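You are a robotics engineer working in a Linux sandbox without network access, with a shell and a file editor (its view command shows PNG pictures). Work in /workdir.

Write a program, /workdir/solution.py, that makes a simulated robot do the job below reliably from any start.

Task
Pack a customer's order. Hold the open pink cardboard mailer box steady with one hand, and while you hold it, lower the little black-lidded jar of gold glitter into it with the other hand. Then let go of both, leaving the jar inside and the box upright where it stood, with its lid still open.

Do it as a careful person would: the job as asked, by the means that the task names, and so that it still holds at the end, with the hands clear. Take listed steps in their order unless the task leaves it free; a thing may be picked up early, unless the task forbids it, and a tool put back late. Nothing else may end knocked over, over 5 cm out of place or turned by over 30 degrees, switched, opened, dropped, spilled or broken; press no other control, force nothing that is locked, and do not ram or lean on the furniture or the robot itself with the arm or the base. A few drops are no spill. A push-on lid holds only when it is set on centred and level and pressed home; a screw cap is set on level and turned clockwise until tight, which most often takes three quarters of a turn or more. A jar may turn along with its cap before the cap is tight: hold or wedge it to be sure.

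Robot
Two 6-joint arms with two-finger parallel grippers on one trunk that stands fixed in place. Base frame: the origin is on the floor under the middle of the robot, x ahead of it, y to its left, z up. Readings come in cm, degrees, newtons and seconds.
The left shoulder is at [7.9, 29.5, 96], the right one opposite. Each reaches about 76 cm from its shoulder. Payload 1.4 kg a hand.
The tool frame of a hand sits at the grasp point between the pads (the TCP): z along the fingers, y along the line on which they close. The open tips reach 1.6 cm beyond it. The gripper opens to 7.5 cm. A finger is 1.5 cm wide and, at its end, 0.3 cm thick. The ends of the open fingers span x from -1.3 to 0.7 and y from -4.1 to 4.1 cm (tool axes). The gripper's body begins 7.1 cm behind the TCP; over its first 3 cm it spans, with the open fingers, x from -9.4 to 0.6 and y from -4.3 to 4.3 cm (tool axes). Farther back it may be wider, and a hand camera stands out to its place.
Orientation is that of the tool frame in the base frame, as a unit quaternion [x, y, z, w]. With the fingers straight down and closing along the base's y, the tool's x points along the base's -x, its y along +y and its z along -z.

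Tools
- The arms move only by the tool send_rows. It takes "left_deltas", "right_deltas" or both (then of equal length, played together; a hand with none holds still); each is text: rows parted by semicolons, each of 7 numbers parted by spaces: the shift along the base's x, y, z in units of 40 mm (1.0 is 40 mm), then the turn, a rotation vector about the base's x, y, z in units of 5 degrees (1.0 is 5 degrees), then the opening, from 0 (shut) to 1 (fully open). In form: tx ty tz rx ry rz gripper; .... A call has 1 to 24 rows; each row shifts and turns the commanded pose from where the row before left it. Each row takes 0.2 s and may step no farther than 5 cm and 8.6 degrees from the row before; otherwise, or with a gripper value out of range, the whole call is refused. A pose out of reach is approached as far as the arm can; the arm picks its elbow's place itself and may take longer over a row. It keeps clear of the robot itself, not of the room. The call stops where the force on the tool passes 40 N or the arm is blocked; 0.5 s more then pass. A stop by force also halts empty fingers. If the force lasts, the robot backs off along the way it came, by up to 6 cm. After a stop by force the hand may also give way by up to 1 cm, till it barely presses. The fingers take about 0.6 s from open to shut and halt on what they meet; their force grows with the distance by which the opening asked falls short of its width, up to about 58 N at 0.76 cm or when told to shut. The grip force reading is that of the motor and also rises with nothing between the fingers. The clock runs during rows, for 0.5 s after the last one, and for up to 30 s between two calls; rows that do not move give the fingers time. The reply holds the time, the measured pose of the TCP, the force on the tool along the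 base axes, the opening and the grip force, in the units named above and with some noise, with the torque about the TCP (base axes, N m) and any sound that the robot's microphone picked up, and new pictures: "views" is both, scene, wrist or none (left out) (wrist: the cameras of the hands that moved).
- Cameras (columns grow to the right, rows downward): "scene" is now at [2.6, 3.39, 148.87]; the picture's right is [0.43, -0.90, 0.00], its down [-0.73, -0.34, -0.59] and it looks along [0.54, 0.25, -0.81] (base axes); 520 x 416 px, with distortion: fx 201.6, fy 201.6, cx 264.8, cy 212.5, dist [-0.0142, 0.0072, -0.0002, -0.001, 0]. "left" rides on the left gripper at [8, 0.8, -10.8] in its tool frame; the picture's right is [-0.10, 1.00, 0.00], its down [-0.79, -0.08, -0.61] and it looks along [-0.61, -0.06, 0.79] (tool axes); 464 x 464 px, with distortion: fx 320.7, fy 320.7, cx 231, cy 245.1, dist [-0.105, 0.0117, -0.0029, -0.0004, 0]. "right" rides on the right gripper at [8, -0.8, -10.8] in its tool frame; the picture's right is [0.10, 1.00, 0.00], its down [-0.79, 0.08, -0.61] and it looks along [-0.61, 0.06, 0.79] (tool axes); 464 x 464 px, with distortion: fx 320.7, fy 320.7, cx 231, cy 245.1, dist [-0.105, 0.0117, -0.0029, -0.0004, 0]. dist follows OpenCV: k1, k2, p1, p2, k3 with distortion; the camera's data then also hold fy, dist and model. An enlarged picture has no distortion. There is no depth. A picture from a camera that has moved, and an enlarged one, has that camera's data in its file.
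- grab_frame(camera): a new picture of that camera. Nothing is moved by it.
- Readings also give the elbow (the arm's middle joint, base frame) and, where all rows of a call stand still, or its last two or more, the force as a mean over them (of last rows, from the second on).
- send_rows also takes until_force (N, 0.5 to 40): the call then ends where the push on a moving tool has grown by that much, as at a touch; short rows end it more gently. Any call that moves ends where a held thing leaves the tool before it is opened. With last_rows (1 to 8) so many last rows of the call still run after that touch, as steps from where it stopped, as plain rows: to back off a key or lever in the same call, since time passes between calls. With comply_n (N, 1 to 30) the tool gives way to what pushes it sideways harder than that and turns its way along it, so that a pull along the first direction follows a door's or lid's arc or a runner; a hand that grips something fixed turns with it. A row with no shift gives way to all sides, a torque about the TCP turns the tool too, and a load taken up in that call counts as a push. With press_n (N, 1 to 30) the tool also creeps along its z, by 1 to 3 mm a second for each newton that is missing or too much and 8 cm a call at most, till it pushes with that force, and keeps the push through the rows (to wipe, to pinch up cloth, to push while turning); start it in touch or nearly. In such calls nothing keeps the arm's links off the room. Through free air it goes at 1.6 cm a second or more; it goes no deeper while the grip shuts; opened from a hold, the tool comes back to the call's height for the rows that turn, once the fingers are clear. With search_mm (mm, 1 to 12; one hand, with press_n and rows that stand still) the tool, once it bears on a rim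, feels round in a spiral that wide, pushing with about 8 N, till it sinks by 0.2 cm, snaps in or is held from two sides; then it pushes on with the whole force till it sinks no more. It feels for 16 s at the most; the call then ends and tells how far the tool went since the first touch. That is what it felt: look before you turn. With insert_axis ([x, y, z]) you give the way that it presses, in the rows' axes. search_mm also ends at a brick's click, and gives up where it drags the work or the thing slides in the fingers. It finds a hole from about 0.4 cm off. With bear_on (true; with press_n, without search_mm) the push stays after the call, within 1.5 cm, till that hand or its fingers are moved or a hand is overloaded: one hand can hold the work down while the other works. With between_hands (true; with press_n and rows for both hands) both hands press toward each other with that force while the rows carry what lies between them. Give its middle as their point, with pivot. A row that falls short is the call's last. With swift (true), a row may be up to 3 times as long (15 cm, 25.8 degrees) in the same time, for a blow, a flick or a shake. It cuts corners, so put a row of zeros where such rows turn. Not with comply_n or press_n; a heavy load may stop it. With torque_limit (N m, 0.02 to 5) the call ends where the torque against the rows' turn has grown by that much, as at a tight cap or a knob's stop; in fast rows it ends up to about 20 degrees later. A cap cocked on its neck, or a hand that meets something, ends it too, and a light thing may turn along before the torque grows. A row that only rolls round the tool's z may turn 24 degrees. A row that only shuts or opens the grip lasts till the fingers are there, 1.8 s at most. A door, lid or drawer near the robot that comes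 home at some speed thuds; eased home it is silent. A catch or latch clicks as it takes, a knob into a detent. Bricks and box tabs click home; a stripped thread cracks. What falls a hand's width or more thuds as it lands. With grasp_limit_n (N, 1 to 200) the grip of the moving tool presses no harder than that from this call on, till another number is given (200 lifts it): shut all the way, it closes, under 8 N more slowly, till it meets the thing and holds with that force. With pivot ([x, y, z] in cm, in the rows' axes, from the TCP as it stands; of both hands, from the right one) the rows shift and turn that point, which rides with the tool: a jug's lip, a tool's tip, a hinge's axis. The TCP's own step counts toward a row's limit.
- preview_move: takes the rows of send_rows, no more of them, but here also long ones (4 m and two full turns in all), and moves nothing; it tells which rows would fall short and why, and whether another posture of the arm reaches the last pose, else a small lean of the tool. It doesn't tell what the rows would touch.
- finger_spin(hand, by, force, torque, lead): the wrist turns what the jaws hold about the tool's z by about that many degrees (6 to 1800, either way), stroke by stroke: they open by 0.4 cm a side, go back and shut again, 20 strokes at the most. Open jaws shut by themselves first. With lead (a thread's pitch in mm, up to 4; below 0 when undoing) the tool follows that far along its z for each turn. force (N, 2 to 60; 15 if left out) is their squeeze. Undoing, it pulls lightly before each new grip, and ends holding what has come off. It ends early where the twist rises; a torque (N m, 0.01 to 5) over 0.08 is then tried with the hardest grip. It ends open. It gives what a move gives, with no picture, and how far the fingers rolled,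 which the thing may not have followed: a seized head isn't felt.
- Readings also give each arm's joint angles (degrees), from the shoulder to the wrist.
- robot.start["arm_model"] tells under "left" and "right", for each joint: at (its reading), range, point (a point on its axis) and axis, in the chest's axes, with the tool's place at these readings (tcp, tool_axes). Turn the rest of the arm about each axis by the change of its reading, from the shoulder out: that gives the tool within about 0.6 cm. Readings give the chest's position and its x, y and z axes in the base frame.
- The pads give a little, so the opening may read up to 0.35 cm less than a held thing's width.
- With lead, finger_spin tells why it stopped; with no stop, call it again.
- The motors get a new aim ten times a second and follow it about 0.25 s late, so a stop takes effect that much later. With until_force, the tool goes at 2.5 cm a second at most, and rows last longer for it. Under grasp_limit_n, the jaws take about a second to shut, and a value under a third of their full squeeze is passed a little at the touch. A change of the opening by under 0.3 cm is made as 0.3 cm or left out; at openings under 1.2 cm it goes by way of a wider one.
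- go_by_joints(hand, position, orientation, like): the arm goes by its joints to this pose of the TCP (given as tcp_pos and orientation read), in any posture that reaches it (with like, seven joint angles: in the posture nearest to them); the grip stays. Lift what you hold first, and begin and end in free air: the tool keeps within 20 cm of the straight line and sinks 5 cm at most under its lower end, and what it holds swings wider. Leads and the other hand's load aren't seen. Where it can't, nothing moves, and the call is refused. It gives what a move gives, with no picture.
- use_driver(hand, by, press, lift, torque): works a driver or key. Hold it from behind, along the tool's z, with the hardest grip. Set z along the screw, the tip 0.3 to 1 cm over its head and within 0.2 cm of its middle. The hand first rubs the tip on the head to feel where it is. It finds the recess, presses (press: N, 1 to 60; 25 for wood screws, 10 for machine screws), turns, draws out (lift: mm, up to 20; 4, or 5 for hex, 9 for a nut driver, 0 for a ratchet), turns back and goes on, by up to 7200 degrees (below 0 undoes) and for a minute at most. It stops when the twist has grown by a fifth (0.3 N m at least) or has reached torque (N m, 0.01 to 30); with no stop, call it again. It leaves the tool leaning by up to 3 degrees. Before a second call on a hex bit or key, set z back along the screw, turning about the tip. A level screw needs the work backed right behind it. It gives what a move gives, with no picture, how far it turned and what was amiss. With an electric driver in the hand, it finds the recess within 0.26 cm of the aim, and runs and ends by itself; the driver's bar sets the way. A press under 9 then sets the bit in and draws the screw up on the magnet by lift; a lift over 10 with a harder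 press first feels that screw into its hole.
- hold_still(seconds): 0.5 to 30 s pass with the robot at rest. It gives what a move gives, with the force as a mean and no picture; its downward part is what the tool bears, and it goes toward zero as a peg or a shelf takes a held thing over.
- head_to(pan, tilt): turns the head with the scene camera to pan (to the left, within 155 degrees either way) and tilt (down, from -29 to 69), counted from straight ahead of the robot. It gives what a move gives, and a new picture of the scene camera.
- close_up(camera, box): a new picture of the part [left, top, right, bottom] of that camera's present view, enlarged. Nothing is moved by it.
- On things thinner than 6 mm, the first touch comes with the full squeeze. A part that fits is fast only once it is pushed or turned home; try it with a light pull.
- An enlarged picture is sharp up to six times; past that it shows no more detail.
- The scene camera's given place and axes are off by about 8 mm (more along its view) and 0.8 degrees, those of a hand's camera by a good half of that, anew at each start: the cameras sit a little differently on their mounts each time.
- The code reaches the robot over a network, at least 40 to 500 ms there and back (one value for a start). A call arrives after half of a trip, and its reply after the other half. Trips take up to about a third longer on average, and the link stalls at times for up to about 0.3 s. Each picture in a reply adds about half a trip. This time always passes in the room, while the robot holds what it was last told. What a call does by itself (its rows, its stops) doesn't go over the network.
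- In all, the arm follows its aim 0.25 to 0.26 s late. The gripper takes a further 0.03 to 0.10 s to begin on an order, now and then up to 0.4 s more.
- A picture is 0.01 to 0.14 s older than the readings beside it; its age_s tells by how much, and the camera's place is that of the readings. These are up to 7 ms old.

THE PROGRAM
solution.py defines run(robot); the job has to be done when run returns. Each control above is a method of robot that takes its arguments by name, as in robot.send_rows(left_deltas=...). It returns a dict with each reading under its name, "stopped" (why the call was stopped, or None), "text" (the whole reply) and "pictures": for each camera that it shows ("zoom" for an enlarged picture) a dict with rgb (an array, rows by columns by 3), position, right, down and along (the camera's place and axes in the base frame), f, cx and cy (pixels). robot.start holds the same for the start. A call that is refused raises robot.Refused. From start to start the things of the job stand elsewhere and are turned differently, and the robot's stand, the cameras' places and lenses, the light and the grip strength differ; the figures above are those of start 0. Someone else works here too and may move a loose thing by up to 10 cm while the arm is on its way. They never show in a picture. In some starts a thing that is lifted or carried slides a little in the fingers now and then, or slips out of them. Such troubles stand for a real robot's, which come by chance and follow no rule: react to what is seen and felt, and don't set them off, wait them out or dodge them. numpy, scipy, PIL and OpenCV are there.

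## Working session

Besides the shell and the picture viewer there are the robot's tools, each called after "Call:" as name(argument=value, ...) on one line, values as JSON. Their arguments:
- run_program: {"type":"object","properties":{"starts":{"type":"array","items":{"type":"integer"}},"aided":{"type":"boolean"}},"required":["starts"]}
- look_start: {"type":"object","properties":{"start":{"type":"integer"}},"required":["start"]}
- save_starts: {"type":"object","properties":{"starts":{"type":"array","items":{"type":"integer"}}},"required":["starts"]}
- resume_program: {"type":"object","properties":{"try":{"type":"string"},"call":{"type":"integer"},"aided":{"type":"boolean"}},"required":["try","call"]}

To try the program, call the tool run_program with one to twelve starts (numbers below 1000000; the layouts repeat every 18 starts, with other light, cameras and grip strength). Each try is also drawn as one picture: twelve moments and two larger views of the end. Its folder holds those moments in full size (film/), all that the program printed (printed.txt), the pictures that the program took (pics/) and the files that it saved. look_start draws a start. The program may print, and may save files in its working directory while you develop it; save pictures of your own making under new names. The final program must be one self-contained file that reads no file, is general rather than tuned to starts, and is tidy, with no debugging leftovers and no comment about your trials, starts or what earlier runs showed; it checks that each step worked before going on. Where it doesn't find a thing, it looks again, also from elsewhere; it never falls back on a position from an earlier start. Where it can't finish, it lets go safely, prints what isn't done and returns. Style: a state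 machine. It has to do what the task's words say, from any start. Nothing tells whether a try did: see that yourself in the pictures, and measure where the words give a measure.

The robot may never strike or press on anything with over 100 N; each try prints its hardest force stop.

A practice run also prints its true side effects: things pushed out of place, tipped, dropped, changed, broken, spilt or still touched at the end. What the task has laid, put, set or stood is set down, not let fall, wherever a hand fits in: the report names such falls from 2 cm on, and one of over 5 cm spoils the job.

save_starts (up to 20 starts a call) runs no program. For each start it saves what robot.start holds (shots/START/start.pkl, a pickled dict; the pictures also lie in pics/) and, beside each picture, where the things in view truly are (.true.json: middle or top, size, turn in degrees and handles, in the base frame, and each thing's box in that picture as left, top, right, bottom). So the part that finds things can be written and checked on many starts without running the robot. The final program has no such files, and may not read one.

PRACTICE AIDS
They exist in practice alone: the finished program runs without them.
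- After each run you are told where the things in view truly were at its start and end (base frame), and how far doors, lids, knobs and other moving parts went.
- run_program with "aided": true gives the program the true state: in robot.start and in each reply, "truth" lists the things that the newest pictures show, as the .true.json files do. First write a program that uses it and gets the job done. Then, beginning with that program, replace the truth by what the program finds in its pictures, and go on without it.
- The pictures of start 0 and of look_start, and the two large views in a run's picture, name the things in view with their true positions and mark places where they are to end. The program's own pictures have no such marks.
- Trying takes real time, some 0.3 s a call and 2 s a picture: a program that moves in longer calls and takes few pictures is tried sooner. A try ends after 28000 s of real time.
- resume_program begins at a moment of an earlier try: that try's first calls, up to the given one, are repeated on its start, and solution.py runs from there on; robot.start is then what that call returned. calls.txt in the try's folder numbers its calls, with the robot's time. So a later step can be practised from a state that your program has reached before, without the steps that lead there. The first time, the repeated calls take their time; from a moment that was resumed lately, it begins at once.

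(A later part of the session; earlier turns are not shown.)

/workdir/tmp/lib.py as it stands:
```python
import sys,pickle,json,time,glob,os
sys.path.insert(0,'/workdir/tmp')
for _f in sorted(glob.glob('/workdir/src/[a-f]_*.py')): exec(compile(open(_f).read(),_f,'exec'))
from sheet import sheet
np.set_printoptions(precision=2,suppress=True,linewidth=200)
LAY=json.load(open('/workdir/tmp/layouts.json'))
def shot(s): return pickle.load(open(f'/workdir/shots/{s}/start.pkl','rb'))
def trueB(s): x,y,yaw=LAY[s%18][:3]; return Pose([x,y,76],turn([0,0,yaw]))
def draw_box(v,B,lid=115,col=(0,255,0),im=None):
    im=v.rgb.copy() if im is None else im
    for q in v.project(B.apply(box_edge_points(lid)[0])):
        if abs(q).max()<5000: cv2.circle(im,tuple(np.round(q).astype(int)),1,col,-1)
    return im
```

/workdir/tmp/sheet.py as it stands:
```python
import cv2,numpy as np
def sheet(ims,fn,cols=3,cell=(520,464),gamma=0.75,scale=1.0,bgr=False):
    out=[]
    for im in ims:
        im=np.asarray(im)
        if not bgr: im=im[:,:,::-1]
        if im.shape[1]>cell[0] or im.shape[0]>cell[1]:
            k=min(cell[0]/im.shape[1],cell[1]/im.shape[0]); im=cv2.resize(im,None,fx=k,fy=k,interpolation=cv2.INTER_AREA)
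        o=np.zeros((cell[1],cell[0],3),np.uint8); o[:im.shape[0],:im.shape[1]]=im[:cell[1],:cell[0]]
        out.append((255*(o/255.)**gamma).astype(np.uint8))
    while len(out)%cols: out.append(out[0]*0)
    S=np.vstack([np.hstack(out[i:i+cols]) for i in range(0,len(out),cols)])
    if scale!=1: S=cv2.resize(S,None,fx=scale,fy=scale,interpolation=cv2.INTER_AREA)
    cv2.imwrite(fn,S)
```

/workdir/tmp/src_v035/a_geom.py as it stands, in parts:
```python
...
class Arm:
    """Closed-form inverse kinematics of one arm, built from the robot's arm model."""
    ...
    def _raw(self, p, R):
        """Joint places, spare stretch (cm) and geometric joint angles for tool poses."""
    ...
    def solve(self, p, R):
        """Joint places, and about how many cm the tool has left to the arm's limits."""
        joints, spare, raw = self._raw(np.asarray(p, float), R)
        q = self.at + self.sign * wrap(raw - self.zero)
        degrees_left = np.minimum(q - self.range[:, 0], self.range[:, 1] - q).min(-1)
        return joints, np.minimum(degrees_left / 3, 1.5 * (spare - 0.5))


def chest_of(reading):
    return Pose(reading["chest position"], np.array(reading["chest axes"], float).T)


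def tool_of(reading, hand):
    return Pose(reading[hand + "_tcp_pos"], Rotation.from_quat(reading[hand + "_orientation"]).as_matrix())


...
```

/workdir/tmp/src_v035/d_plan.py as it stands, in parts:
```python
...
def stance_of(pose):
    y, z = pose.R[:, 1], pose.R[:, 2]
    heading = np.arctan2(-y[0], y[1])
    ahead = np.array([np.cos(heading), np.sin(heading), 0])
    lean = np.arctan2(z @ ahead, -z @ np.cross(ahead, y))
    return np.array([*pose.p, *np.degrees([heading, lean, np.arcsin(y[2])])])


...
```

Call:
run_program(starts=[308,315,318,319,320,322,323,326,335,344,339,327])

```text
start 308: the program ran to its end; ended at 144 s after 56 calls; force stops 0; side effects: none; picture: runs/036_start308/film.png
truly, at the start (base frame, cm): mailer box middle [42.2, 13.4, 78.0], turned -113.0 degrees; glitter jar middle [49.0, -8.0, 77.6], turned -90.0 degrees; mailer lid middle [45.3, 20.8, 85.9], turned to 115.0 degrees (shut 0.0, open 115.0); lid middle [49.0, -8.0, 79.1], turned -90.0 degrees; kitchen scale tare button middle [62.4, 10.5, 77.9], slid to -0.0 (shut 0.0, open 0.2)
truly, at the end (base frame, cm): mailer box middle [42.2, 13.2, 78.0], turned -113.0 degrees; glitter jar middle [45.1, 13.8, 78.0], turned -91.0 degrees; mailer lid middle [45.3, 20.6, 85.9], turned to 115.0 degrees (shut 0.0, open 115.0); lid middle [45.1, 13.8, 79.5], turned -91.0 degrees
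truly, parts that move: mailer lid turns from 0 (shut) to 115 (open) degrees: 115 at the start, 115 to 115 on the way, 115 at the end; kitchen scale tare button slides from 0 (shut) to 2 (open) mm: -0 at the start, -0 to -0 on the way, -0 at the end; blue pouch zip turns from 0 (shut) to 70 (open) degrees: -0 at the start, -0 to -0 on the way, -0 at the end
Done: the jar is in the box, which stands open where it stood.

start 315: the program ran to its end; ended at 110 s after 61 calls; force stops 0; side effects: none; picture: runs/036_start315/film.png
truly, at the start (base frame, cm): mailer box middle [38.5, 7.2, 78.0], turned -9.0 degrees; glitter jar middle [49.0, -13.0, 77.6], turned -90.0 degrees; mailer lid middle [30.5, 8.5, 85.9], turned to 115.0 degrees (shut 0.0, open 115.0); lid middle [49.0, -13.0, 79.1], turned -90.0 degrees; kitchen scale tare button middle [62.4, 5.5, 77.9], slid to -0.0 (shut 0.0, open 0.2)
truly, at the end (base frame, cm): mailer box middle [38.4, 7.1, 78.0], turned -9.0 degrees; glitter jar middle [37.9, 3.6, 78.0], turned -88.0 degrees; mailer lid middle [30.5, 8.4, 85.9], turned to 115.0 degrees (shut 0.0, open 115.0)
truly, parts that move: mailer lid turns from 0 (shut) to 115 (open) degrees: 115 at the start, 115 to 115 on the way, 115 at the end; kitchen scale tare button slides from 0 (shut) to 2 (open) mm: -0 at the start, -0 to -0 on the way, -0 at the end; blue pouch zip turns from 0 (shut) to 70 (open) degrees: -0 at the start, -0 to -0 on the way, -0 at the end
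Done: the jar is in the box, which stands open where it stood.

start 318: the program ran to its end; ended at 112 s after 59 calls; force stops 0; side effects: none; picture: runs/036_start318/film.png
truly, at the start (base frame, cm): mailer box middle [37.4, 3.3, 78.0], turned 6.0 degrees; glitter jar middle [49.0, -8.0, 77.6], turned -90.0 degrees; mailer lid middle [29.4, 2.5, 85.9], turned to 115.0 degrees (shut 0.0, open 115.0); lid middle [49.0, -8.0, 79.1], turned -90.0 degrees; kitchen scale tare button middle [62.4, 10.5, 77.9], slid to -0.0 (shut 0.0, open 0.2); plastic spoon middle [71.3, -21.9, 80.5], turned -137.0 degrees
truly, at the end (base frame, cm): mailer box middle [37.5, 3.5, 78.0], turned 7.0 degrees; glitter jar middle [37.6, 0.1, 78.0], turned -91.0 degrees; mailer lid middle [29.5, 2.6, 85.9], turned to 115.0 degrees (shut 0.0, open 115.0)
truly, parts that move: mailer lid turns from 0 (shut) to 115 (open) degrees: 115 at the start, 115 to 115 on the way, 115 at the end; kitchen scale tare button slides from 0 (shut) to 2 (open) mm: -0 at the start, -0 to -0 on the way, -0 at the end; blue pouch zip turns from 0 (shut) to 70 (open) degrees: -0 at the start, -0 to -0 on the way, -0 at the end
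Done: the jar is in the box, which stands open where it stood.

start 319: the program ran to its end; ended at 115 s after 59 calls; force stops 0; side effects: none; picture: runs/036_start319/film.png
truly, at the start (base frame, cm): mailer box middle [45.6, 18.0, 78.0], turned 171.0 degrees; glitter jar middle [49.0, -8.0, 77.6], turned -90.0 degrees; mailer lid middle [53.6, 16.7, 85.9], turned to 115.0 degrees (shut 0.0, open 115.0); lid middle [49.0, -8.0, 79.1], turned -90.0 degrees; kitchen scale tare button middle [62.4, 10.5, 77.9], slid to -0.0 (shut 0.0, open 0.2)
truly, at the end (base frame, cm): mailer box middle [45.6, 17.9, 78.0], turned 171.0 degrees; glitter jar middle [45.2, 14.1, 78.0], turned -90.0 degrees; lid middle [45.2, 14.1, 79.5], turned -90.0 degrees; mailer lid middle [53.6, 16.6, 85.9], turned to 115.0 degrees (shut 0.0, open 115.0)
truly, parts that move: mailer lid turns from 0 (shut) to 115 (open) degrees: 115 at the start, 115 to 115 on the way, 115 at the end; kitchen scale tare button slides from 0 (shut) to 2 (open) mm: -0 at the start, -0 to -0 on the way, -0 at the end; blue pouch zip turns from 0 (shut) to 70 (open) degrees: -0 at the start, -0 to -0 on the way, -0 at the end
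Done: the jar is in the box, which stands open where it stood.

start 320: the program ran to its end; ended at 110 s after 55 calls; force stops 0; side effects: none; picture: runs/036_start320/film.png
truly, at the start (base frame, cm): mailer box middle [55.1, 12.1, 78.0], turned -174.0 degrees; glitter jar middle [54.0, -3.0, 77.6], turned -90.0 degrees; mailer lid middle [63.1, 12.9, 85.9], turned to 115.0 degrees (shut 0.0, open 115.0); lid middle [54.0, -3.0, 79.1], turned -90.0 degrees
truly, at the end (base frame, cm): mailer box middle [55.1, 12.3, 78.0], turned -175.0 degrees; glitter jar middle [55.4, 9.1, 78.0], turned -92.0 degrees
truly, parts that move: mailer lid turns from 0 (shut) to 115 (open) degrees: 115 at the start, 115 to 115 on the way, 115 at the end; blue pouch zip turns from 0 (shut) to 70 (open) degrees: -0 at the start, -0 to -0 on the way, -0 at the end; kitchen scale tare button slides from 0 (shut) to 2 (open) mm: -0 at the start, -0 to -0 on the way, -0 at the end
Done: the jar is in the box, which stands open where it stood.

start 322: the program ran to its end; ended at 108 s after 58 calls; force stops 0; side effects: none; picture: runs/036_start322/film.png
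truly, at the start (base frame, cm): mailer box middle [45.5, -10.7, 78.0], turned -33.0 degrees; glitter jar middle [32.5, -36.8, 77.6], turned -135.0 degrees; mailer lid middle [38.8, -6.3, 85.9], turned to 115.0 degrees (shut 0.0, open 115.0); lid middle [32.5, -36.8, 79.1], turned -135.0 degrees; kitchen scale tare button middle [55.1, -33.2, 77.9], slid to -0.0 (shut 0.0, open 0.2); plastic spoon middle [38.5, -62.3, 80.5], turned 178.0 degrees; mixing tub middle [36.1, -64.4, 79.9], turned -121.0 degrees; kitchen scale middle [65.1, -35.4, 76.9], turned -135.0 degrees
truly, at the end (base frame, cm): mailer box middle [45.8, -10.9, 78.0], turned -32.0 degrees; glitter jar middle [43.9, -13.3, 78.0], turned -136.0 degrees; plastic spoon middle [38.5, -62.3, 80.5], turned 178.0 degrees; mixing tub middle [36.1, -64.4, 79.9], turned -121.0 degrees; kitchen scale tare button middle [55.1, -33.2, 77.9], slid to -0.0 (shut 0.0, open 0.2); blue pouch zip middle [28.9, -72.5, 76.8], turned to -0.0 degrees (shut 0.0, open 70.0); pigment pouch middle [24.7, -72.7, 76.8], turned -87.0 degrees; work towel middle [37.3, -72.7, 76.3], its own corners [[45.2, -38.0, 76.3], [2.8, -80.4, 76.3], [29.6, -107.4, 76.3], [72.0, -64.9, 76.3]], 100% lying open; lid middle [43.9, -13.3, 79.5], turned -136.0 degrees; mailer lid middle [39.0, -6.6, 85.9], turned to 113.8 degrees (shut 0.0, open 115.0); kitchen scale middle [65.1, -35.4, 76.9], turned -135.0 degrees
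truly, parts that move: mailer lid turns from 0 (shut) to 115 (open) degrees: 115 at the start, 113.8 to 115 on the way, 113.8 at the end; kitchen scale tare button slides from 0 (shut) to 2 (open) mm: -0 at the start, -0 to -0 on the way, -0 at the end; blue pouch zip turns from 0 (shut) to 70 (open) degrees: -0 at the start, -0 to -0 on the way, -0 at the end
Done: the jar is in the box, which stands open where it stood.

start 323: the program ran to its end; ended at 111 s after 60 calls; force stops 0; side effects: none; picture: runs/036_start323/film.png
truly, at the start (base frame, cm): mailer box middle [48.9, 17.3, 78.0], turned -20.0 degrees; glitter jar middle [54.0, -13.0, 77.6], turned -90.0 degrees; mailer lid middle [41.3, 20.1, 85.9], turned to 115.0 degrees (shut 0.0, open 115.0); lid middle [54.0, -13.0, 79.1], turned -90.0 degrees
truly, at the end (base frame, cm): mailer box middle [48.3, 17.6, 78.0], turned -24.0 degrees; glitter jar middle [47.3, 15.0, 78.0], turned -88.0 degrees; mailer lid middle [41.0, 20.9, 85.9], turned to 115.0 degrees (shut 0.0, open 115.0); lid middle [47.3, 15.0, 79.5], turned -88.0 degrees
truly, parts that move: mailer lid turns from 0 (shut) to 115 (open) degrees: 115 at the start, 115 to 115 on the way, 115 at the end; kitchen scale tare button slides from 0 (shut) to 2 (open) mm: -0 at the start, -0 to -0 on the way, -0 at the end; blue pouch zip turns from 0 (shut) to 70 (open) degrees: -0 at the start, -0 to -0 on the way, -0 at the end
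Done: the jar is in the box, which stands open where it stood.

start 326: the program ran to its end; ended at 137 s after 61 calls; force stops 0; side effects: none; picture: runs/036_start326/film.png
truly, at the start (base frame, cm): mailer box middle [42.2, 13.4, 78.0], turned -113.0 degrees; glitter jar middle [49.0, -8.0, 77.6], turned -90.0 degrees; mailer lid middle [45.3, 20.8, 85.9], turned to 115.0 degrees (shut 0.0, open 115.0); lid middle [49.0, -8.0, 79.1], turned -90.0 degrees; kitchen scale tare button middle [62.4, 10.5, 77.9], slid to -0.0 (shut 0.0, open 0.2)
truly, at the end (base frame, cm): mailer box middle [42.3, 13.6, 78.0], turned -113.0 degrees; glitter jar middle [45.2, 14.2, 78.0], turned -91.0 degrees; mailer lid middle [45.4, 21.0, 85.9], turned to 114.7 degrees (shut 0.0, open 115.0); lid middle [45.2, 14.2, 79.5], turned -91.0 degrees
truly, parts that move: mailer lid turns from 0 (shut) to 115 (open) degrees: 115 at the start, 114.7 to 115 on the way, 114.7 at the end; kitchen scale tare button slides from 0 (shut) to 2 (open) mm: -0 at the start, -0 to -0 on the way, -0 at the end; blue pouch zip turns from 0 (shut) to 70 (open) degrees: -0 at the start, -0 to -0 on the way, -0 at the end
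Done: the jar is in the box, which stands open where it stood.

start 335: the program ran to its end; ended at 118 s after 64 calls; force stops 0; side effects: none; picture: runs/036_start335/film.png
truly, at the start (base frame, cm): mailer box middle [48.1, 16.4, 78.0], turned -140.0 degrees; glitter jar middle [54.0, -3.0, 77.6], turned -90.0 degrees; mailer lid middle [54.3, 21.6, 85.9], turned to 115.0 degrees (shut 0.0, open 115.0); lid middle [54.0, -3.0, 79.1], turned -90.0 degrees
truly, at the end (base frame, cm): mailer box middle [48.1, 16.4, 78.0], turned -140.0 degrees; glitter jar middle [51.7, 16.7, 78.0], turned -93.0 degrees; mailer lid middle [54.4, 21.6, 85.9], turned to 115.0 degrees (shut 0.0, open 115.0); lid middle [51.7, 16.7, 79.5], turned -93.0 degrees
truly, parts that move: mailer lid turns from 0 (shut) to 115 (open) degrees: 115 at the start, 115 to 115 on the way, 115 at the end; kitchen scale tare button slides from 0 (shut) to 2 (open) mm: -0 at the start, -0 to -0 on the way, -0 at the end; blue pouch zip turns from 0 (shut) to 70 (open) degrees: -0 at the start, -0 to -0 on the way, -0 at the end
Done: the jar is in the box, which stands open where it stood.

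start 344: the program ran to its end; ended at 124 s after 58 calls; force stops 0; side effects: none; picture: runs/036_start344/film.png
truly, at the start (base frame, cm): mailer box middle [42.2, 13.4, 78.0], turned -113.0 degrees; glitter jar middle [49.0, -8.0, 77.6], turned -90.0 degrees; mailer lid middle [45.3, 20.8, 85.9], turned to 115.0 degrees (shut 0.0, open 115.0); lid middle [49.0, -8.0, 79.1], turned -90.0 degrees; kitchen scale tare button middle [62.4, 10.5, 77.9], slid to -0.0 (shut 0.0, open 0.2)
truly, at the end (base frame, cm): mailer box middle [42.3, 13.5, 78.0], turned -113.0 degrees; glitter jar middle [45.0, 14.0, 78.0], turned -91.0 degrees; mailer lid middle [45.4, 20.9, 85.9], turned to 115.0 degrees (shut 0.0, open 115.0); lid middle [45.0, 14.0, 79.5], turned -91.0 degrees
truly, parts that move: mailer lid turns from 0 (shut) to 115 (open) degrees: 115 at the start, 115 to 115 on the way, 115 at the end; kitchen scale tare button slides from 0 (shut) to 2 (open) mm: -0 at the start, -0 to -0 on the way, -0 at the end; blue pouch zip turns from 0 (shut) to 70 (open) degrees: -0 at the start, -0 to -0 on the way, -0 at the end
Done: the jar is in the box, which stands open where it stood.

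start 339: the program ran to its end; ended at 135 s after 64 calls; force stops 8, the hardest at 40 N; side effects: none; picture: runs/036_start339/film.png
truly, at the start (base frame, cm): mailer box middle [47.5, 8.5, 78.0], turned -100.0 degrees; glitter jar middle [49.0, -8.0, 77.6], turned -90.0 degrees; mailer lid middle [48.9, 16.5, 85.9], turned to 115.0 degrees (shut 0.0, open 115.0); lid middle [49.0, -8.0, 79.1], turned -90.0 degrees; kitchen scale tare button middle [62.4, 10.5, 77.9], slid to -0.0 (shut 0.0, open 0.2); kitchen scale middle [71.0, 16.0, 76.9], turned -90.0 degrees; plastic spoon middle [71.3, -21.9, 80.5], turned -137.0 degrees
truly, at the end (base frame, cm): mailer box middle [47.2, 8.0, 78.0], turned -100.0 degrees; glitter jar middle [46.6, 7.4, 78.0], turned -82.0 degrees; mailer lid middle [48.6, 15.9, 85.9], turned to 115.0 degrees (shut 0.0, open 115.0)
truly, parts that move: mailer lid turns from 0 (shut) to 115 (open) degrees: 115 at the start, 114.8 to 115 on the way, 115 at the end; kitchen scale tare button slides from 0 (shut) to 2 (open) mm: -0 at the start, -0 to -0 on the way, -0 at the end; blue pouch zip turns from 0 (shut) to 70 (open) degrees: -0 at the start, -0 to -0 on the way, -0 at the end
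LOWER_JAR: the right hand was stopped: stopped in row 4 (right hand): the force on the tool passed its limit at 40 N (the readings are from after the stop); the commanded pose is now the measured one
RECOVER: the right hand was stopped: stopped in row 5 (right hand): the force on the tool passed its limit at 40 N (the readings are from after the stop) (hand on the other arm); the commanded pose is now the measured one
RECOVER: the right hand was stopped: stopped in row 4 (right hand): the force on the tool passed its limit at 40 N (the readings are from after the stop); the commanded pose is now the measured one
RECOVER: the right hand was stopped: stopped in row 4 (right hand): the force on the tool passed its limit at 40 N (the readings are from after the stop) (hand on the other arm); the commanded pose is now the measured one
RECOVER: the right hand was stopped: stopped in row 4 (right hand): the force on the tool passed its limit at 40 N (the readings are from after the stop) (hand on the other arm); the commanded pose is now the measured one
RECOVER: the right hand was stopped: stopped in row 4 (right hand): the force on the tool passed its limit at 40 N (the readings are from after the stop) (hand on the other arm); the commanded pose is now the measured one
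Not done: the jar is not packed.

start 327: the program ran to its end; ended at 112 s after 54 calls; force stops 0; side effects: none; picture: runs/036_start327/film.png
truly, at the start (base frame, cm): mailer box middle [50.6, 14.1, 78.0], turned -56.0 degrees; glitter jar middle [59.0, -13.0, 77.6], turned -90.0 degrees; lid middle [59.0, -13.0, 79.1], turned -90.0 degrees; mailer lid middle [46.0, 20.8, 85.9], turned to 115.0 degrees (shut 0.0, open 115.0)
truly, at the end (base frame, cm): mailer box middle [50.6, 14.7, 78.0], turned -59.0 degrees; glitter jar middle [47.7, 13.2, 78.0], turned -91.0 degrees; mailer lid middle [46.4, 21.6, 85.9], turned to 115.0 degrees (shut 0.0, open 115.0); lid middle [47.7, 13.2, 79.5], turned -91.0 degrees
truly, parts that move: mailer lid turns from 0 (shut) to 115 (open) degrees: 115 at the start, 115 to 115 on the way, 115 at the end; kitchen scale tare button slides from 0 (shut) to 2 (open) mm: -0 at the start, -0 to -0 on the way, -0 at the end; blue pouch zip turns from 0 (shut) to 70 (open) degrees: -0 at the start, -0 to -0 on the way, -0 at the end
Done: the jar is in the box, which stands open where it stood.
```

```bash
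cd /workdir && sed 's/truth box.*//' runs/036_start339/trace.txt | cut -c1-250
```

```text
SURVEY 0s 
  #1 3.5s r n=14 d=[ -5.69 -33.03   0.82] r=[ -1.6  -9.3 -20.1]  -> [ 25.73 -43.88  99.73] w=7.50 g=0 F=[-1.  0. -1.] 
  #2 6.1s l n=10 d=[-7.21 22.56  0.83] r=[ 1.4 -9.7 19.9]  -> [25.66 43.79 99.93] w=7.50 g=0 F=[-0. -1. -1.] 
  scene box (array([48.28,  8.4 , 76.7 ]), np.float64(-99.0), np.float64(115.6), np.float64(0.99), 180)
  fit l True ov 0.98 ed 112 db 0.31 d [ 0.7  -0.15  0.37] [-0.2 -2.4  0.5] bias [0. 0. 0.] [0. 0. 0.] cam [0.34 0.06 0.23] 0.85 at [-10.46 -16.21  22.84]
  fit r True ov 0.99 ed 76 db 1.17 d [ 1.19 -1.38  0.1 ] [-2.6  2.   3.8] bias [0. 0. 0.] [0. 0. 0.] cam [-0.    0.05  0.1 ] 0.89 at [ 22.91 -11.97  22.58]
  jar True [50.   -8.03 76.71] from [49.78 -7.6  76.7 ] sh 1.00 dk 1.24 g 0.49 db 0.12
PLAN_ALL 8s 
  plan 0.93 left hold [ 5.33 -4.8   3.5 ] [-8.99 55.   -0.  ] pick [49.69 -8.28 79.4  40.   35.    0.  ] place [-1.    3.3   3.05] [70. 35.  0.]
HOLD_BOX 8s 
  route gap 2.9 to [ 42.71  10.43  94.89 -20.    15.     0.  ]
  #6 32.7s l n=17 d=[ 16.34 -33.2   -5.42] r=[  3.4  -3.2 -40.9]  -> [42.21 11.08 94.75] w=7.50 g=0 F=[-5.  3. -1.] 
  fit l True ov 0.99 ed 162 db 0.13 d [ 0.   -0.12  0.53] [1.1 0.  0.5] bias [ 0.7  -0.15  0.37] [ 0.2 -2.4 -0.6] cam [0.34 0.06 0.23] 0.85 at [-1.57 -5.72 18.97]
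  route gap 3.5 to [40.28  4.27 85.92 -8.99 55.    0.  ]
  #8 35.5s l n=8 d=[-2.63 -6.54 -9.74] r=[-10.4 -38.   10.1]  -> [39.92  4.   85.35] w=5.59 g=0 F=[0. 0. 2.] 
  fit l True ov 0.99 ed 71 db 0.31 d [-0.67  0.25  0.78] [ 0.2  1.1 -0.6] bias [ 0.7  -0.27  0.91] [-0.9 -2.  -0.8] cam [0.34 0.06 0.23] 0.85 at [ 5.68 -7.58 10.26]
  #10 37.5s l n=5 d=[ 2.76 -0.09 -2.84] r=[ 0.1 -0.7  1.4]  -> [42.16  4.26 81.99] w=5.59 g=0 F=[-2.  0.  1.] 
  fit l True ov 0.98 ed 93 db 0.17 d [ 0.04 -0.19 -0.11] [0.1 0.  0.1] bias [ 0.03 -0.02  1.69] [-0.4 -0.8 -0.5] cam [0.34 0.06 0.23] 0.85 at [ 5.26 -5.33  6.77]
  #12 39.2s l n=4 d=[ 0.48 -0.16  0.63] r=[-0.8 -0.7 -0.3]  -> [42.68  4.09 82.38] w=5.59 g=0 F=[-2.  0.  0.] 
  #13 41.3s l n=7 d=[-0.04  0.01 -3.76] r=[ 0.1  0.2 -0.5]  -> [42.93  3.85 79.32] w=5.59 g=0 F=[ 0. -1.  3.] 
  fit l True ov 0.96 ed 58 db 0.24 d [-0.05  0.02 -0.07] [-0.2 -0.4 -0.1] bias [ 0.07 -0.21  1.58] [-0.5 -0.8 -0.5] cam [0.34 0.06 0.23] 0.85 at [ 5.5  -4.55  4.02]
  #15 42.8s l n=3 d=[-0.24  0.23 -0.63] r=[ 0.5  0.9 -0. ]  -> [42.66  4.03 78.67] w=5.59 g=0 F=[-0. -0. -0.] 
  #16 47.4s l n=1 d=[0. 0. 0.] r=[0. 0. 0.] {'grasp_limit_n': 10} -> [42.64  4.1  78.56] w=0.25 g=12 F=[-0.  2.  2.] 
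  fit l True ov 0.99 ed 61 db 0.06 d [ 0.62 -0.05 -0.12] [-0.3 -0.9  0.6] bias [ 0.02 -0.19  1.51] [-0.4 -1.3 -0.6] cam [0.34 0.06 0.23] 0.85 at [ 5.3  -4.27  3.15]
STRAIGHTEN_BOX 47s 
SIGHT_BOX 47s 
  route gap 3.1 to [ 36.74  -4.6  105.64  50.    20.     0.  ]
  #18 52.2s r n=17 d=[ 9.73 40.71  5.72] r=[  6.4 -10.3  66.8]  -> [ 35.88  -3.38 105.81] w=7.50 g=0 F=[-4. -4. -4.] 
  fit r True ov 0.98 ed 111 db 0.68 d [-0.47  0.3   0.27] [-1.4  3.7 -0.5] bias [ 1.19 -1.38  0.1 ] [ 2.5  2.  -3.9] cam [-0.    0.05  0.1 ] 0.89 at [14.56 -8.81 29.55]
  route gap 3.0 to [50.99  0.72 94.53 85.   43.    0.  ]
  #20 56.2s r n=13 d=[ 14.38   5.18 -11.66] r=[ 20.2 -15.7  35.7]  -> [50.2   1.8  94.67] w=7.50 g=0 F=[-2. -2. -0.] 
  fit r True ov 0.99 ed 84 db 0.27 d [-0.05  0.48 -0.48] [ 0.8  3.9 -0.2] bias [ 0.72 -1.08  0.37] [ 1.1  5.5 -2.6] cam [-0.    0.05  0.1 ] 0.89 at [ 6.64  4.28 17.92]
PLAN_PACKING 56s 
  plan 0.89 left hold [ 5.28 -4.17  3.36] [-9.07 55.2  -0.08] pick [ 50.07  -8.42  79.4  100.    45.     0.  ] place [-2.    3.3   3.05] [100.  45.   0.]
PICK_JAR 56s 
  route gap 2.6 to [ 50.44 -10.51  85.52 100.    45.     0.  ]
  #22 59.6s r n=7 d=[ -0.44 -11.71  -9.04] r=[ 2.  -2.9 14.7]  -> [49.98 -9.95 85.62] w=7.50 g=0 F=[-2.  0.  1.] 
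  jar True [49.7  -8.92 76.25] from [50.   -8.03 76.7 ] sh 1.00 dk 0.92 g 0.54 db 0.12
  #24 62.0s r n=6 d=[-0.88  1.24 -2.57] r=[0.7 0.1 0.1]  -> [49.17 -8.93 82.88] w=7.50 g=0 F=[0. 0. 1.] 
  jar True [49.46 -8.5  76.73] from [49.7  -8.92 76.7 ] sh 0.98 dk 0.72 g 0.47 db 0.13
  #26 63.7s r n=3 d=[-0.31  0.64  0.2 ] r=[-0.2 -0.1 -0. ]  -> [48.7  -8.23 82.62] w=7.50 g=0 F=[ 3. -1.  1.] 
  #27 65.8s r n=7 d=[ 0.16 -0.06 -3.54] r=[-0.1 -0.7 -0.1]  -> [49.04 -7.93 79.9 ] w=7.50 g=0 F=[ 1. -1.  1.] 
  #28 67.3s r n=4 d=[-0.18 -0.36 -0.82] r=[-0.5  0.6 -0.2]  -> [48.71 -8.12 78.96] w=7.50 g=0 F=[-2. -0.  2.] 
  #29 71.1s r n=1 d=[0. 0. 0.] r=[0. 0. 0.] {'grasp_limit_n': 7.5} -> [48.52 -8.18 78.84] w=4.07 g=10 F=[-2.  0.  2.] 
  #30 72.4s r n=1 d=[0. 0. 0.] r=[0. 0. 0.] {'grasp_limit_n': 20} -> [48.52 -8.19 78.84] w=4.05 g=19 F=[-1. -0.  1.] 
LIFT_JAR 72s 
  #32 74.5s r n=6 d=[0.  0.  5.6] r=[0. 0. 0.]  -> [48.15 -8.34 83.06] w=4.05 g=19 F=[ 0. -0. -1.] 
  drift [0. 0.] 
CARRY_JAR 74s 
  route gap 0.9 to [ 51.25   9.84  84.76 100.    45.     0.  ]
  #34 79.6s r n=16 d=[ 2.43 18.78  1.38] r=[ 0.5 -1.9  0.1]  -> [50.8  10.23 85.58] w=4.05 g=19 F=[-11.  -7.  -1.] 
  drift [0. 0.] 
LOWER_JAR 80s 
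  fit l True ov 0.98 ed 52 db 0.06 d [-0.13  0.02 -0.12] [-0.3 -0.8 -0.3] bias [ 0.02 -0.19  1.51] [-0.4 -1.3 -0.6] cam [0.34 0.06 0.23] 0.85 at [ 5.31 -4.3   3.16]
  fit r True ov 0.99 ed 92 db 0.10 d [-0.11 -0.62 -0.85] [1.4 0.6 0.5] bias [ 0.67 -0.6   0.32] [-1.5  5.1  0.4] cam [-0.    0.05  0.1 ] 0.89 at [-1.12  3.45  8.38]
  #38 81.9s r n=4 d=[-0.11  0.83 -0.05] r=[-1.9  1.  -0.7]  -> [51.21 11.37 86.63] w=4.05 g=20 F=[-9. -8.  1.] 
  #39 83.5s r n=4 d=[-0.52 -0.31 -1.1 ] r=[-1.3  1.3 -0.2]  -> [48.88  9.83 81.28] w=4.05 g=19 F=[ 1.  0. -2.] stopped in row 4 (right hand): the force on the tool passed its limit at 40 N (the readings are from after the stop); the commanded pose is
  TROUBLE the right hand was stopped: stopped in row 4 (right hand): the force on the tool passed its limit at 40 N (the readings are from after the stop); the commanded pose is now the measured one
RECOVER 84s 
  #41 86.3s r n=5 d=[0.   0.   3.84] r=[0. 0. 0.]  -> [48.2   9.34 81.92] w=4.05 g=19 F=[11.  7. -0.] stopped in row 3 (right hand): the force on the tool passed its limit at 40 N (the readings are from after the stop); the commanded pose is now the 
     ! right hand out of reach, approached as far as the arm can: row 3 (row 3: the arm can't take that pose from this posture; short by 0.7 cm and 0.0 degrees)
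  #42 87.6s r n=3 d=[ 0.   0.  -0.6] r=[0. 0. 0.]  -> [48.11  9.29 81.21] w=4.05 g=19 F=[ 9.  5. -1.] 
  #43 88.8s r n=3 d=[ 0.   0.  -0.6] r=[0. 0. 0.]  -> [47.99  9.19 80.33] w=4.05 g=19 F=[ 7.  5. -2.] 
  #44 90.1s r n=3 d=[ 0.   0.  -0.6] r=[0. 0. 0.]  -> [48.09  9.29 80.1 ] w=4.05 g=20 F=[10.  5. -2.] 
  #45 91.3s r n=3 d=[ 0.   0.  -0.6] r=[0. 0. 0.]  -> [48.01  9.29 80.03] w=4.05 g=20 F=[9. 4. 1.] 
  #46 92.2s r n=1 d=[0. 0. 0.] r=[0. 0. 0.]  -> [48.22  9.44 80.58] w=5.34 g=0 F=[-9. -5.  0.] 
  #47 95.5s r n=15 d=[0.  0.  3.7] r=[0. 0. 0.]  -> [48.01  8.9  81.67] w=5.34 g=0 F=[13.  7. -2.] stopped in row 14 (right hand): the force on the tool passed its limit at 40 N (the readings are from after the stop); the commanded pose is now the me
  #48 96.9s r n=5 d=[0.   0.39 2.06] r=[ 0.7 -1.   0.7]  -> [48.02  8.81 83.35] w=5.34 g=0 F=[ 9.  5. -0.] stopped in row 5 (right hand): the force on the tool passed its limit at 40 N (the readings are from after the stop) (hand on the other arm); t
  TROUBLE the right hand was stopped: stopped in row 5 (right hand): the force on the tool passed its limit at 40 N (the readings are from after the stop) (hand on the other arm); the commanded pose is now the measured one
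RECOVER 97s 
  #50 100.0s r n=5 d=[0.   0.   2.07] r=[0. 0. 0.]  -> [47.62  8.46 85.11] w=5.34 g=0 F=[-1. -1. -1.] stopped in row 4 (right hand): the force on the tool passed its limit at 40 N (the readings are from after the stop); the commanded pose is now the 
  TROUBLE the right hand was stopped: stopped in row 4 (right hand): the force on the tool passed its limit at 40 N (the readings are from after the stop); the commanded pose is now the measured one
RECOVER 100s 
  #52 102.9s r n=4 d=[0.   0.   0.91] r=[0. 0. 0.]  -> [47.28  8.12 84.2 ] w=5.34 g=0 F=[11.  7. -0.] stopped in row 4 (right hand): the force on the tool passed its limit at 40 N (the readings are from after the stop) (hand on the other arm); the co
  TROUBLE the right hand was stopped: stopped in row 4 (right hand): the force on the tool passed its limit at 40 N (the readings are from after the stop) (hand on the other arm); the commanded pose is now the measured one
RECOVER 103s 
  #54 106.5s r n=4 d=[0.   0.   0.98] r=[0. 0. 0.]  -> [46.86  7.45 83.79] w=5.34 g=0 F=[11.  6. -1.] stopped in row 4 (right hand): the force on the tool passed its limit at 40 N (the readings are from after the stop) (hand on the other arm); the co
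  TROUBLE the right hand was stopped: stopped in row 4 (right hand): the force on the tool passed its limit at 40 N (the readings are from after the stop) (hand on the other arm); the commanded pose is now the measured one
RECOVER 106s 
  #56 109.6s r n=4 d=[0.   0.   1.56] r=[0. 0. 0.]  -> [47.3   7.1  85.01] w=5.34 g=0 F=[ 2.  1. -2.] stopped in row 4 (right hand): the force on the tool passed its limit at 40 N (the readings are from after the stop) (hand on the other arm); the co
  TROUBLE the right hand was stopped: stopped in row 4 (right hand): the force on the tool passed its limit at 40 N (the readings are from after the stop) (hand on the other arm); the commanded pose is now the measured one
GIVE_UP 110s 
  #57 110.8s r n=3 d=[0.   0.   0.22] r=[0. 0. 0.]  -> [46.82  6.74 84.73] w=5.34 g=0 F=[-20. -12.  -5.] 
  route gap 1.4 to [48.65 -0.02 95.23 82.59 39.69 12.84]
  #58 117.3s r n=24 d=[ 1.56 -5.97 31.68] r=[ 33.8   8.6 -83.3]  -> [ 49.25   1.77 117.33] w=5.34 g=0 F=[7. 8. 8.] 
  #59 120.4s r n=12 d=[ -0.3    0.44 -20.65] r=[-16.1  12.5  67.7]  -> [48.69  1.68 97.18] w=5.34 g=0 F=[-10.  -4.  -4.] 
  #60 121.4s l n=1 d=[0. 0. 0.] r=[0. 0. 0.]  -> [42.27  3.58 78.58] w=5.36 g=0 F=[ 0. -0.  0.] 
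  #61 123.7s l n=8 d=[0.   0.   4.61] r=[0. 0. 0.]  -> [41.95  3.87 82.46] w=5.36 g=0 F=[-1.  1. -2.] 
  route gap 3.0 to [ 39.86   3.82  85.8  -10.1   55.33   0.19]
  #62 125.0s l n=3 d=[-2.11  0.14  1.83] r=[-0.4 -0.5 -0.1]  -> [40.51  3.5  85.06] w=5.36 g=0 F=[ 3. -2. -0.] 
  route gap 2.8 to [ 26. -44. 100. -20.  10.   0.]
  #63 130.3s r n=22 d=[-23.38 -44.54   3.07] r=[ -15.5   25.7 -101. ]  -> [ 25.61 -42.71 100.5 ] w=7.50 g=0 F=[ 3. -1.  1.] 
  route gap 4.6 to [ 26.  44. 100.  20.  10.   0.]
  #64 135.2s l n=20 d=[-14.39  40.56  13.54] r=[-9.1 44.6 30.2]  -> [25.66 44.27 98.28] w=7.50 g=0 F=[-3. -2. -1.] 
END 135s 
```

View /workdir/runs/036_start339/film.png

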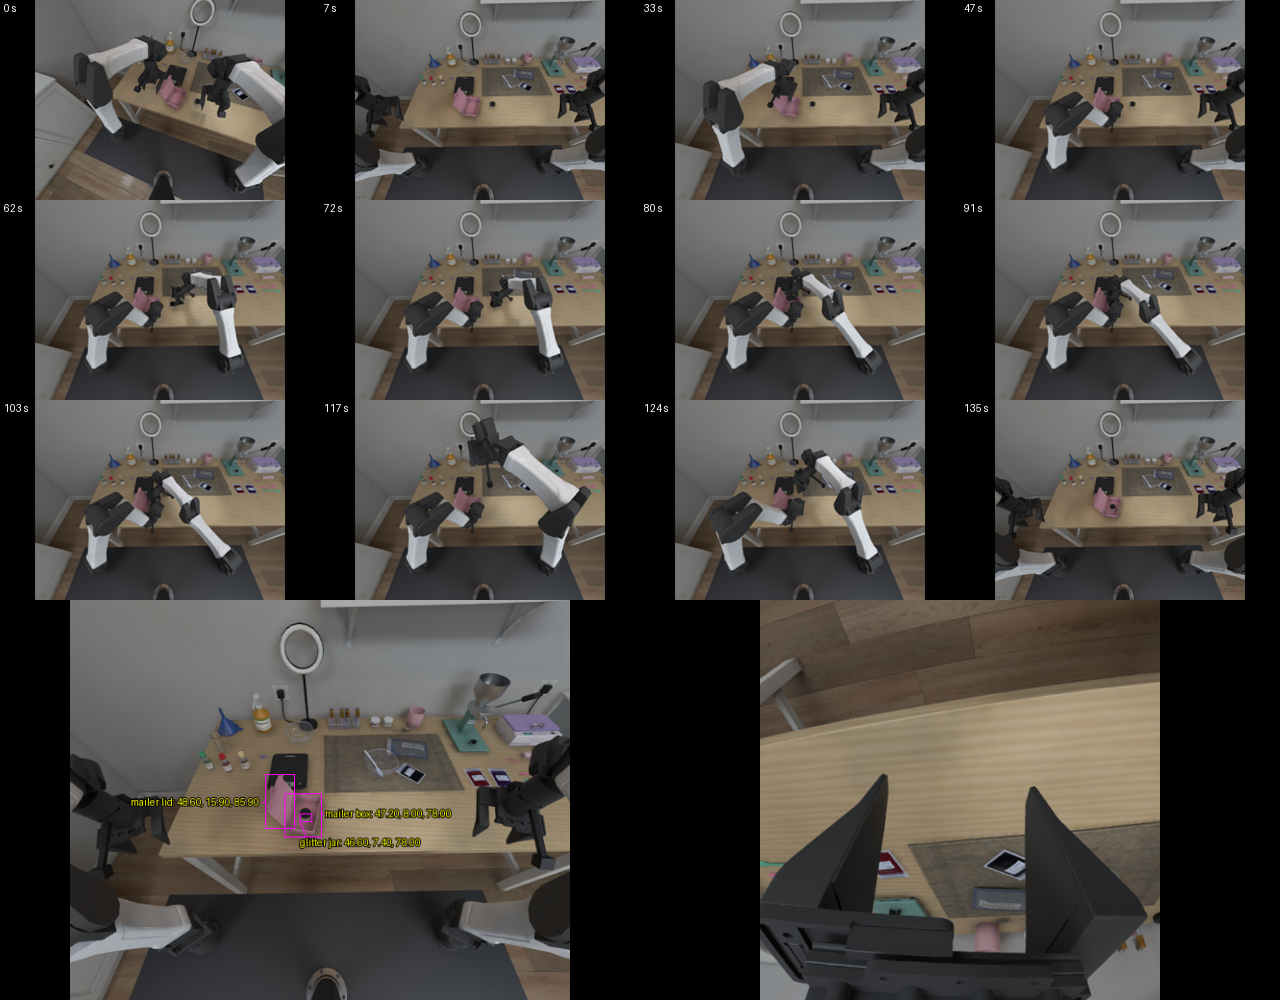

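```bash
cd /workdir && cat > tmp/elb.py <<'E'
exec(open('/workdir/tmp/lib.py').read())
rows=[]
for pre in sys.argv[1:]:
  for run in sorted(glob.glob('/workdir/runs/%s*'%pre)):
    if not os.path.exists(run+'/log.pkl'): continue
    L=pickle.load(open(run+'/log.pkl','rb')); best={}
    for e in L:
        if e['state']=='lower_jar' and e['cam']!='scene':
            r=e['r']
            for h in ('left','right'):
                q=r[h+'_joint angles']
                if h not in best or q[3]<best[h][0][3]: best[h]=(q,r[h+'_wrist_force'])
    if best: rows.append((best['right'][0][3],run.split('/')[-1],int(run.split('start')[-1])%18,best['right'],best['left'][0][3]))
for r in sorted(rows)[:22]: print(r[1],'lay',r[2],r[3][0],np.round(r[3][1]),'left elbow',r[4])
print(len(rows), np.percentile([r[4] for r in rows],[0,5,25,50]))
m=shot(0)['arm_model']['right'] if os.path.exists('/workdir/shots/0') else None
print(m and m['range'], m and m['at'])
E
python3 tmp/elb.py 030 032 033 035 036; ls runs/036_start339; sed -n 34,42p runs/036_start339/calls.txt | cut -c1-300
```

```text
033_start245 lay 11 [44.0, 65.7, 0.0, 37.1, 39.1, 85.5, -0.8] [-7. -6. -1.] left elbow 119.3
032_start41234 lay 14 [33.5, 67.2, 0.0, 37.2, 37.0, 61.6, -39.8] [ 3.  2. -1.] left elbow 84.2
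035_start321 lay 15 [34.6, 65.1, 0.0, 38.4, 49.5, 54.3, -54.3] [-1. -3. -1.] left elbow 134.2
035_start312 lay 6 [42.1, 67.3, 0.0, 38.5, 28.7, 76.1, -12.0] [-7. -7. -0.] left elbow 77.6
035_start317 lay 11 [42.4, 65.3, 0.0, 38.6, 36.0, 74.4, -17.2] [-6. -6. -0.] left elbow 146.7
030_start222 lay 6 [41.8, 67.4, 0.0, 38.9, 27.8, 75.2, -12.9] [-7. -6. -0.] left elbow 86.1
036_start326 lay 2 [42.5, 64.6, 0.0, 38.9, 50.1, 63.3, -42.4] [-7. -6. -0.] left elbow 156.4
036_start339 lay 15 [33.5, 66.2, 0.0, 38.9, 46.7, 46.4, -55.8] [-11.  -7.  -1.] left elbow 128.5
030_start223 lay 7 [33.5, 66.5, 0.0, 39.7, 31.0, 77.7, -14.0] [-4. -4.  0.] left elbow 55.0
033_start240 lay 6 [41.8, 66.5, 0.0, 40.0, 27.9, 75.8, -12.2] [-7. -6. -0.] left elbow 85.0
036_start344 lay 2 [42.7, 63.3, 0.0, 40.7, 49.8, 63.0, -42.9] [-6. -5. -1.] left elbow 156.1
036_start320 lay 14 [34.3, 68.1, 0.0, 40.8, 32.5, 61.4, -38.1] [ 1. -0.  2.] left elbow 77.1
032_start330106 lay 4 [38.2, 66.8, 0.0, 40.9, 54.6, 50.3, -67.4] [-1.  0.  1.] left elbow 73.5
030_start224 lay 8 [34.7, 61.9, 0.0, 41.0, 58.4, 57.3, -63.1] [-7. -5. -1.] left elbow 76.5
035_start314 lay 8 [31.9, 63.5, 0.0, 41.1, 61.7, 45.9, -75.8] [-8. -4. -1.] left elbow 114.2
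035_start310 lay 4 [37.0, 64.2, 0.0, 41.7, 54.0, 46.5, -67.6] [10.  6. -2.] left elbow 69.9
030_start227 lay 11 [43.0, 64.1, 0.0, 41.8, 32.3, 78.0, -10.2] [-6. -4. -0.] left elbow 147.3
036_start335 lay 11 [43.6, 65.2, 0.0, 42.4, 31.9, 78.8, -7.5] [ 0. -1.  1.] left elbow 147.1
035_start308 lay 2 [47.3, 64.5, 0.0, 43.2, 49.4, 96.4, 16.0] [1. 0. 1.] left elbow 150.5
035_start313 lay 7 [32.9, 63.1, 0.0, 44.6, 33.7, 66.5, -30.0] [-2. -0.  0.] left elbow 55.6
030_start218 lay 2 [42.3, 61.3, 0.0, 45.1, 47.3, 63.6, -42.0] [4. 2. 0.] left elbow 150.7
033_start242 lay 8 [34.9, 59.7, 0.0, 45.4, 57.1, 57.7, -62.8] [-7. -4. -0.] left elbow 73.8
54 [47.7  55.39 70.83 93.8 ]
[[-148.0, 173.0], [-88.0, 118.0], [0.0, 0.0], [2.0, 175.0], [-88.0, 88.0], [2.0, 178.0], [-118.0, 118.0]] [46.56, 22.14, 0.0, 75.24, 82.04, 89.98, 46.44]
calls.txt
film
film.png
log.pkl
pics
printed.txt
solution.py
trace.txt
34 79.6 s send_rows
35 79.8 s grab_frame
36 80.0 s grab_frame
37 80.3 s grab_frame
38 81.9 s send_rows
39 83.5 s send_rows
40 85.1 s hold_still
41 86.3 s send_rows
42 87.6 s send_rows
```

```bash
cd /workdir && cat > tmp/elb2.py <<'E'
exec(open('/workdir/tmp/lib.py').read())
S=shot(0); arm=Arm(S['arm_model']['right'],chest_of(S)); print('links',arm.links,'zero',arm.zero,'at',arm.at,'sign',arm.sign)
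a,b=arm.links[:2]
for q in (21,25,30,35,38,40,45,50,55):
    bend=np.radians(arm.zero[2]+(q-arm.at[2])*arm.sign[2]); d=np.sqrt(a*a+b*b+2*a*b*np.cos(bend)); print(q,'bend %.1f spare %.2f'%(np.degrees(bend),a+b-d))
L=pickle.load(open('/workdir/runs/036_start339/log.pkl','rb'))
for e in L:
    if e['n']>=30:
        T=tool_of(e['r'],'right'); print(e['n'],e['state'],T.p,stance_of(T)[3:],e['r']['right_joint angles'],arm._raw(T.p,T.R)[1],arm.solve(T.p,T.R)[1])
for p in ([51.21,11.37,86.63],[50.69,11.06,85.53],[50.58,10.44,84.44]):
    print(p,arm._raw(np.array(p),T.R)[1])
E
python3 tmp/elb2.py; grep -h "force stops [1-9]" -r runs/*/report.txt 2>/dev/null | head; grep -l "force on the tool" runs/*/trace.txt runs/*/printed.txt
```

```text
links [26.4  25.23  7.4 ] zero [46.55 22.15 61.45 95.81  0.02 46.44] at [46.56 22.14 75.24 82.04 89.98 46.44] sign [ 1.  1.  1.  1. -1.  1.]
21 bend 7.2 spare 0.10
25 bend 11.2 spare 0.25
30 bend 16.2 spare 0.52
35 bend 21.2 spare 0.88
38 bend 24.2 spare 1.15
40 bend 26.2 spare 1.34
45 bend 31.2 spare 1.90
50 bend 36.2 spare 2.55
55 bend 41.2 spare 3.30
31 pick_jar [48.52 -8.19 78.84] [99.2  50.24 -0.64] [15.2, 51.2, 0.0, 81.8, 39.2, 40.2, -80.7] 8.866334695710755 12.446410578383228
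33 lift_jar [48.15 -8.34 83.06] [99.09 49.99  0.69] [15.2, 47.0, 0.0, 79.0, 47.7, 40.2, -80.8] 8.1591097633519 11.48866464502785
35 carry_jar [50.8  10.23 85.58] [99.4  50.27 -2.89] [33.5, 66.2, 0.0, 38.9, 46.7, 46.4, -55.8] 1.2574747691628616 1.1362121537442924
36 lower_jar [50.8  10.23 85.58] [99.4  50.27 -2.89] [33.5, 66.2, 0.0, 38.9, 46.7, 46.4, -55.8] 1.2574747691628616 1.1362121537442924
37 lower_jar [50.8  10.23 85.58] [99.4  50.27 -2.89] [33.5, 66.2, 0.0, 38.9, 46.7, 46.4, -55.8] 1.2574747691628616 1.1362121537442924
[51.21, 11.37, 86.63] 0.16038698364457105
[50.69, 11.06, 85.53] 0.9831403749799321
[50.58, 10.44, 84.44] 1.5712071095999107
runs/007_start3/trace.txt
runs/036_start339/trace.txt
runs/036_start339/printed.txt
```

```bash
cd /workdir && cat > solution.py <<'E'
import numpy as np
def run(robot):
    s = robot.start
    print(s["text"])
    print([k for k in s])
E
```

```text
(no output)
```

Call:
resume_program(try="036_start339", call=38)

```text
start 339: the program ran to its end; ended at 82 s after 0 calls; force stops 0; side effects: glitter gold is still touched; glitter gold/cap is still touched; mailer is still touched; picture: runs/037_start339/film.png
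truly, at the start (base frame, cm): mailer box middle [47.5, 8.5, 78.0], turned -100.0 degrees; glitter jar middle [49.0, -8.0, 77.6], turned -90.0 degrees; mailer lid middle [48.9, 16.5, 85.9], turned to 115.0 degrees (shut 0.0, open 115.0); lid middle [49.0, -8.0, 79.1], turned -90.0 degrees; kitchen scale tare button middle [62.4, 10.5, 77.9], slid to -0.0 (shut 0.0, open 0.2); kitchen scale middle [71.0, 16.0, 76.9], turned -90.0 degrees; plastic spoon middle [71.3, -21.9, 80.5], turned -137.0 degrees
truly, at the end (base frame, cm): mailer box middle [47.5, 8.5, 78.0], turned -99.0 degrees; glitter jar middle [49.1, 9.0, 81.0], turned -90.0 degrees; lid middle [49.1, 9.2, 82.5], turned -90.0 degrees; mailer lid middle [48.8, 16.5, 85.9], turned to 115.0 degrees (shut 0.0, open 115.0); kitchen scale tare button middle [62.4, 10.5, 77.9], slid to -0.0 (shut 0.0, open 0.2); kitchen scale middle [71.0, 16.0, 76.9], turned -90.0 degrees; vanilla oil bottle middle [74.0, 36.0, 80.6], turned -81.0 degrees; lid middle [74.0, 36.0, 84.9], turned -81.0 degrees; plastic spoon middle [71.3, -21.9, 80.5], turned -137.0 degrees; mixing tub middle [71.0, -25.0, 79.9], turned -76.0 degrees; cherry oil bottle middle [73.0, 44.0, 80.6], turned -89.0 degrees; lid middle [73.0, 44.0, 84.9], turned -89.0 degrees; spare mixing tub middle [93.5, 12.0, 79.4], turned -82.0 degrees
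truly, parts that move: mailer lid turns from 0 (shut) to 115 (open) degrees: 115 at the start, 114.8 to 115 on the way, 115 at the end; kitchen scale tare button slides from 0 (shut) to 2 (open) mm: -0 at the start, -0 to -0 on the way, -0 at the end; blue pouch zip turns from 0 (shut) to 70 (open) degrees: -0 at the start, -0 to -0 on the way, -0 at the end
clock: 81.9
left_tcp_pos: [42.67, 4.07, 78.55]
left_orientation: [0.077, 0.888, -0.038, 0.452]
left_wrist_force: [-0.4, 0.3, 1.4]
left_mean force: [-0.87, 0.27, 1.53]
left_torque: [0.0, 0.02, -0.02]
left_grip_width: 0.28
left_grasp_force: 11.7
left_joint angles: [42.9, 33.1, 0.0, 128.5, -30.8, 116.2, 20.8]
left_elbow: [17.99, 18.78, 118.1]
right_tcp_pos: [51.22, 11.39, 86.62]
right_orientation: [0.696, -0.581, -0.303, -0.292]
right_wrist_force: [-9.9, -6.6, 0.4]
right_mean force: [-9.59, -6.73, -0.13]
right_torque: [0.11, -0.06, 0.05]
right_grip_width: 4.05
right_grasp_force: 19.4
right_joint angles: [34.5, 71.8, 0.0, 25.2, 53.7, 47.8, -54.4]
right_elbow: [28.3, -14.7, 104.19]
right joints allow a turn about the tool's z of: [0.0, -60.0]
chest position: [0.02, -0.01, 96.0]
chest axes: [[1.0, 0.0, 0.0], [0.0, 1.0, 0.0], [0.0, 0.0, 1.0]]
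head pan, tilt: [-0.1, 55.0]
['stopped', 'text', 'clock', 'left_tcp_pos', 'left_orientation', 'left_wrist_force', 'left_mean force', 'left_torque', 'left_grip_width', 'left_grasp_force', 'left_joint angles', 'left_elbow', 'right_tcp_pos', 'right_orientation', 'right_wrist_force', 'right_mean force', 'right_torque', 'right_grip_width', 'right_grasp_force', 'right_joint angles', 'right_elbow', "right joints allow a turn about the tool's z of", 'chest position', 'chest axes', 'head pan, tilt', 'pictures', 'arm_model']
```

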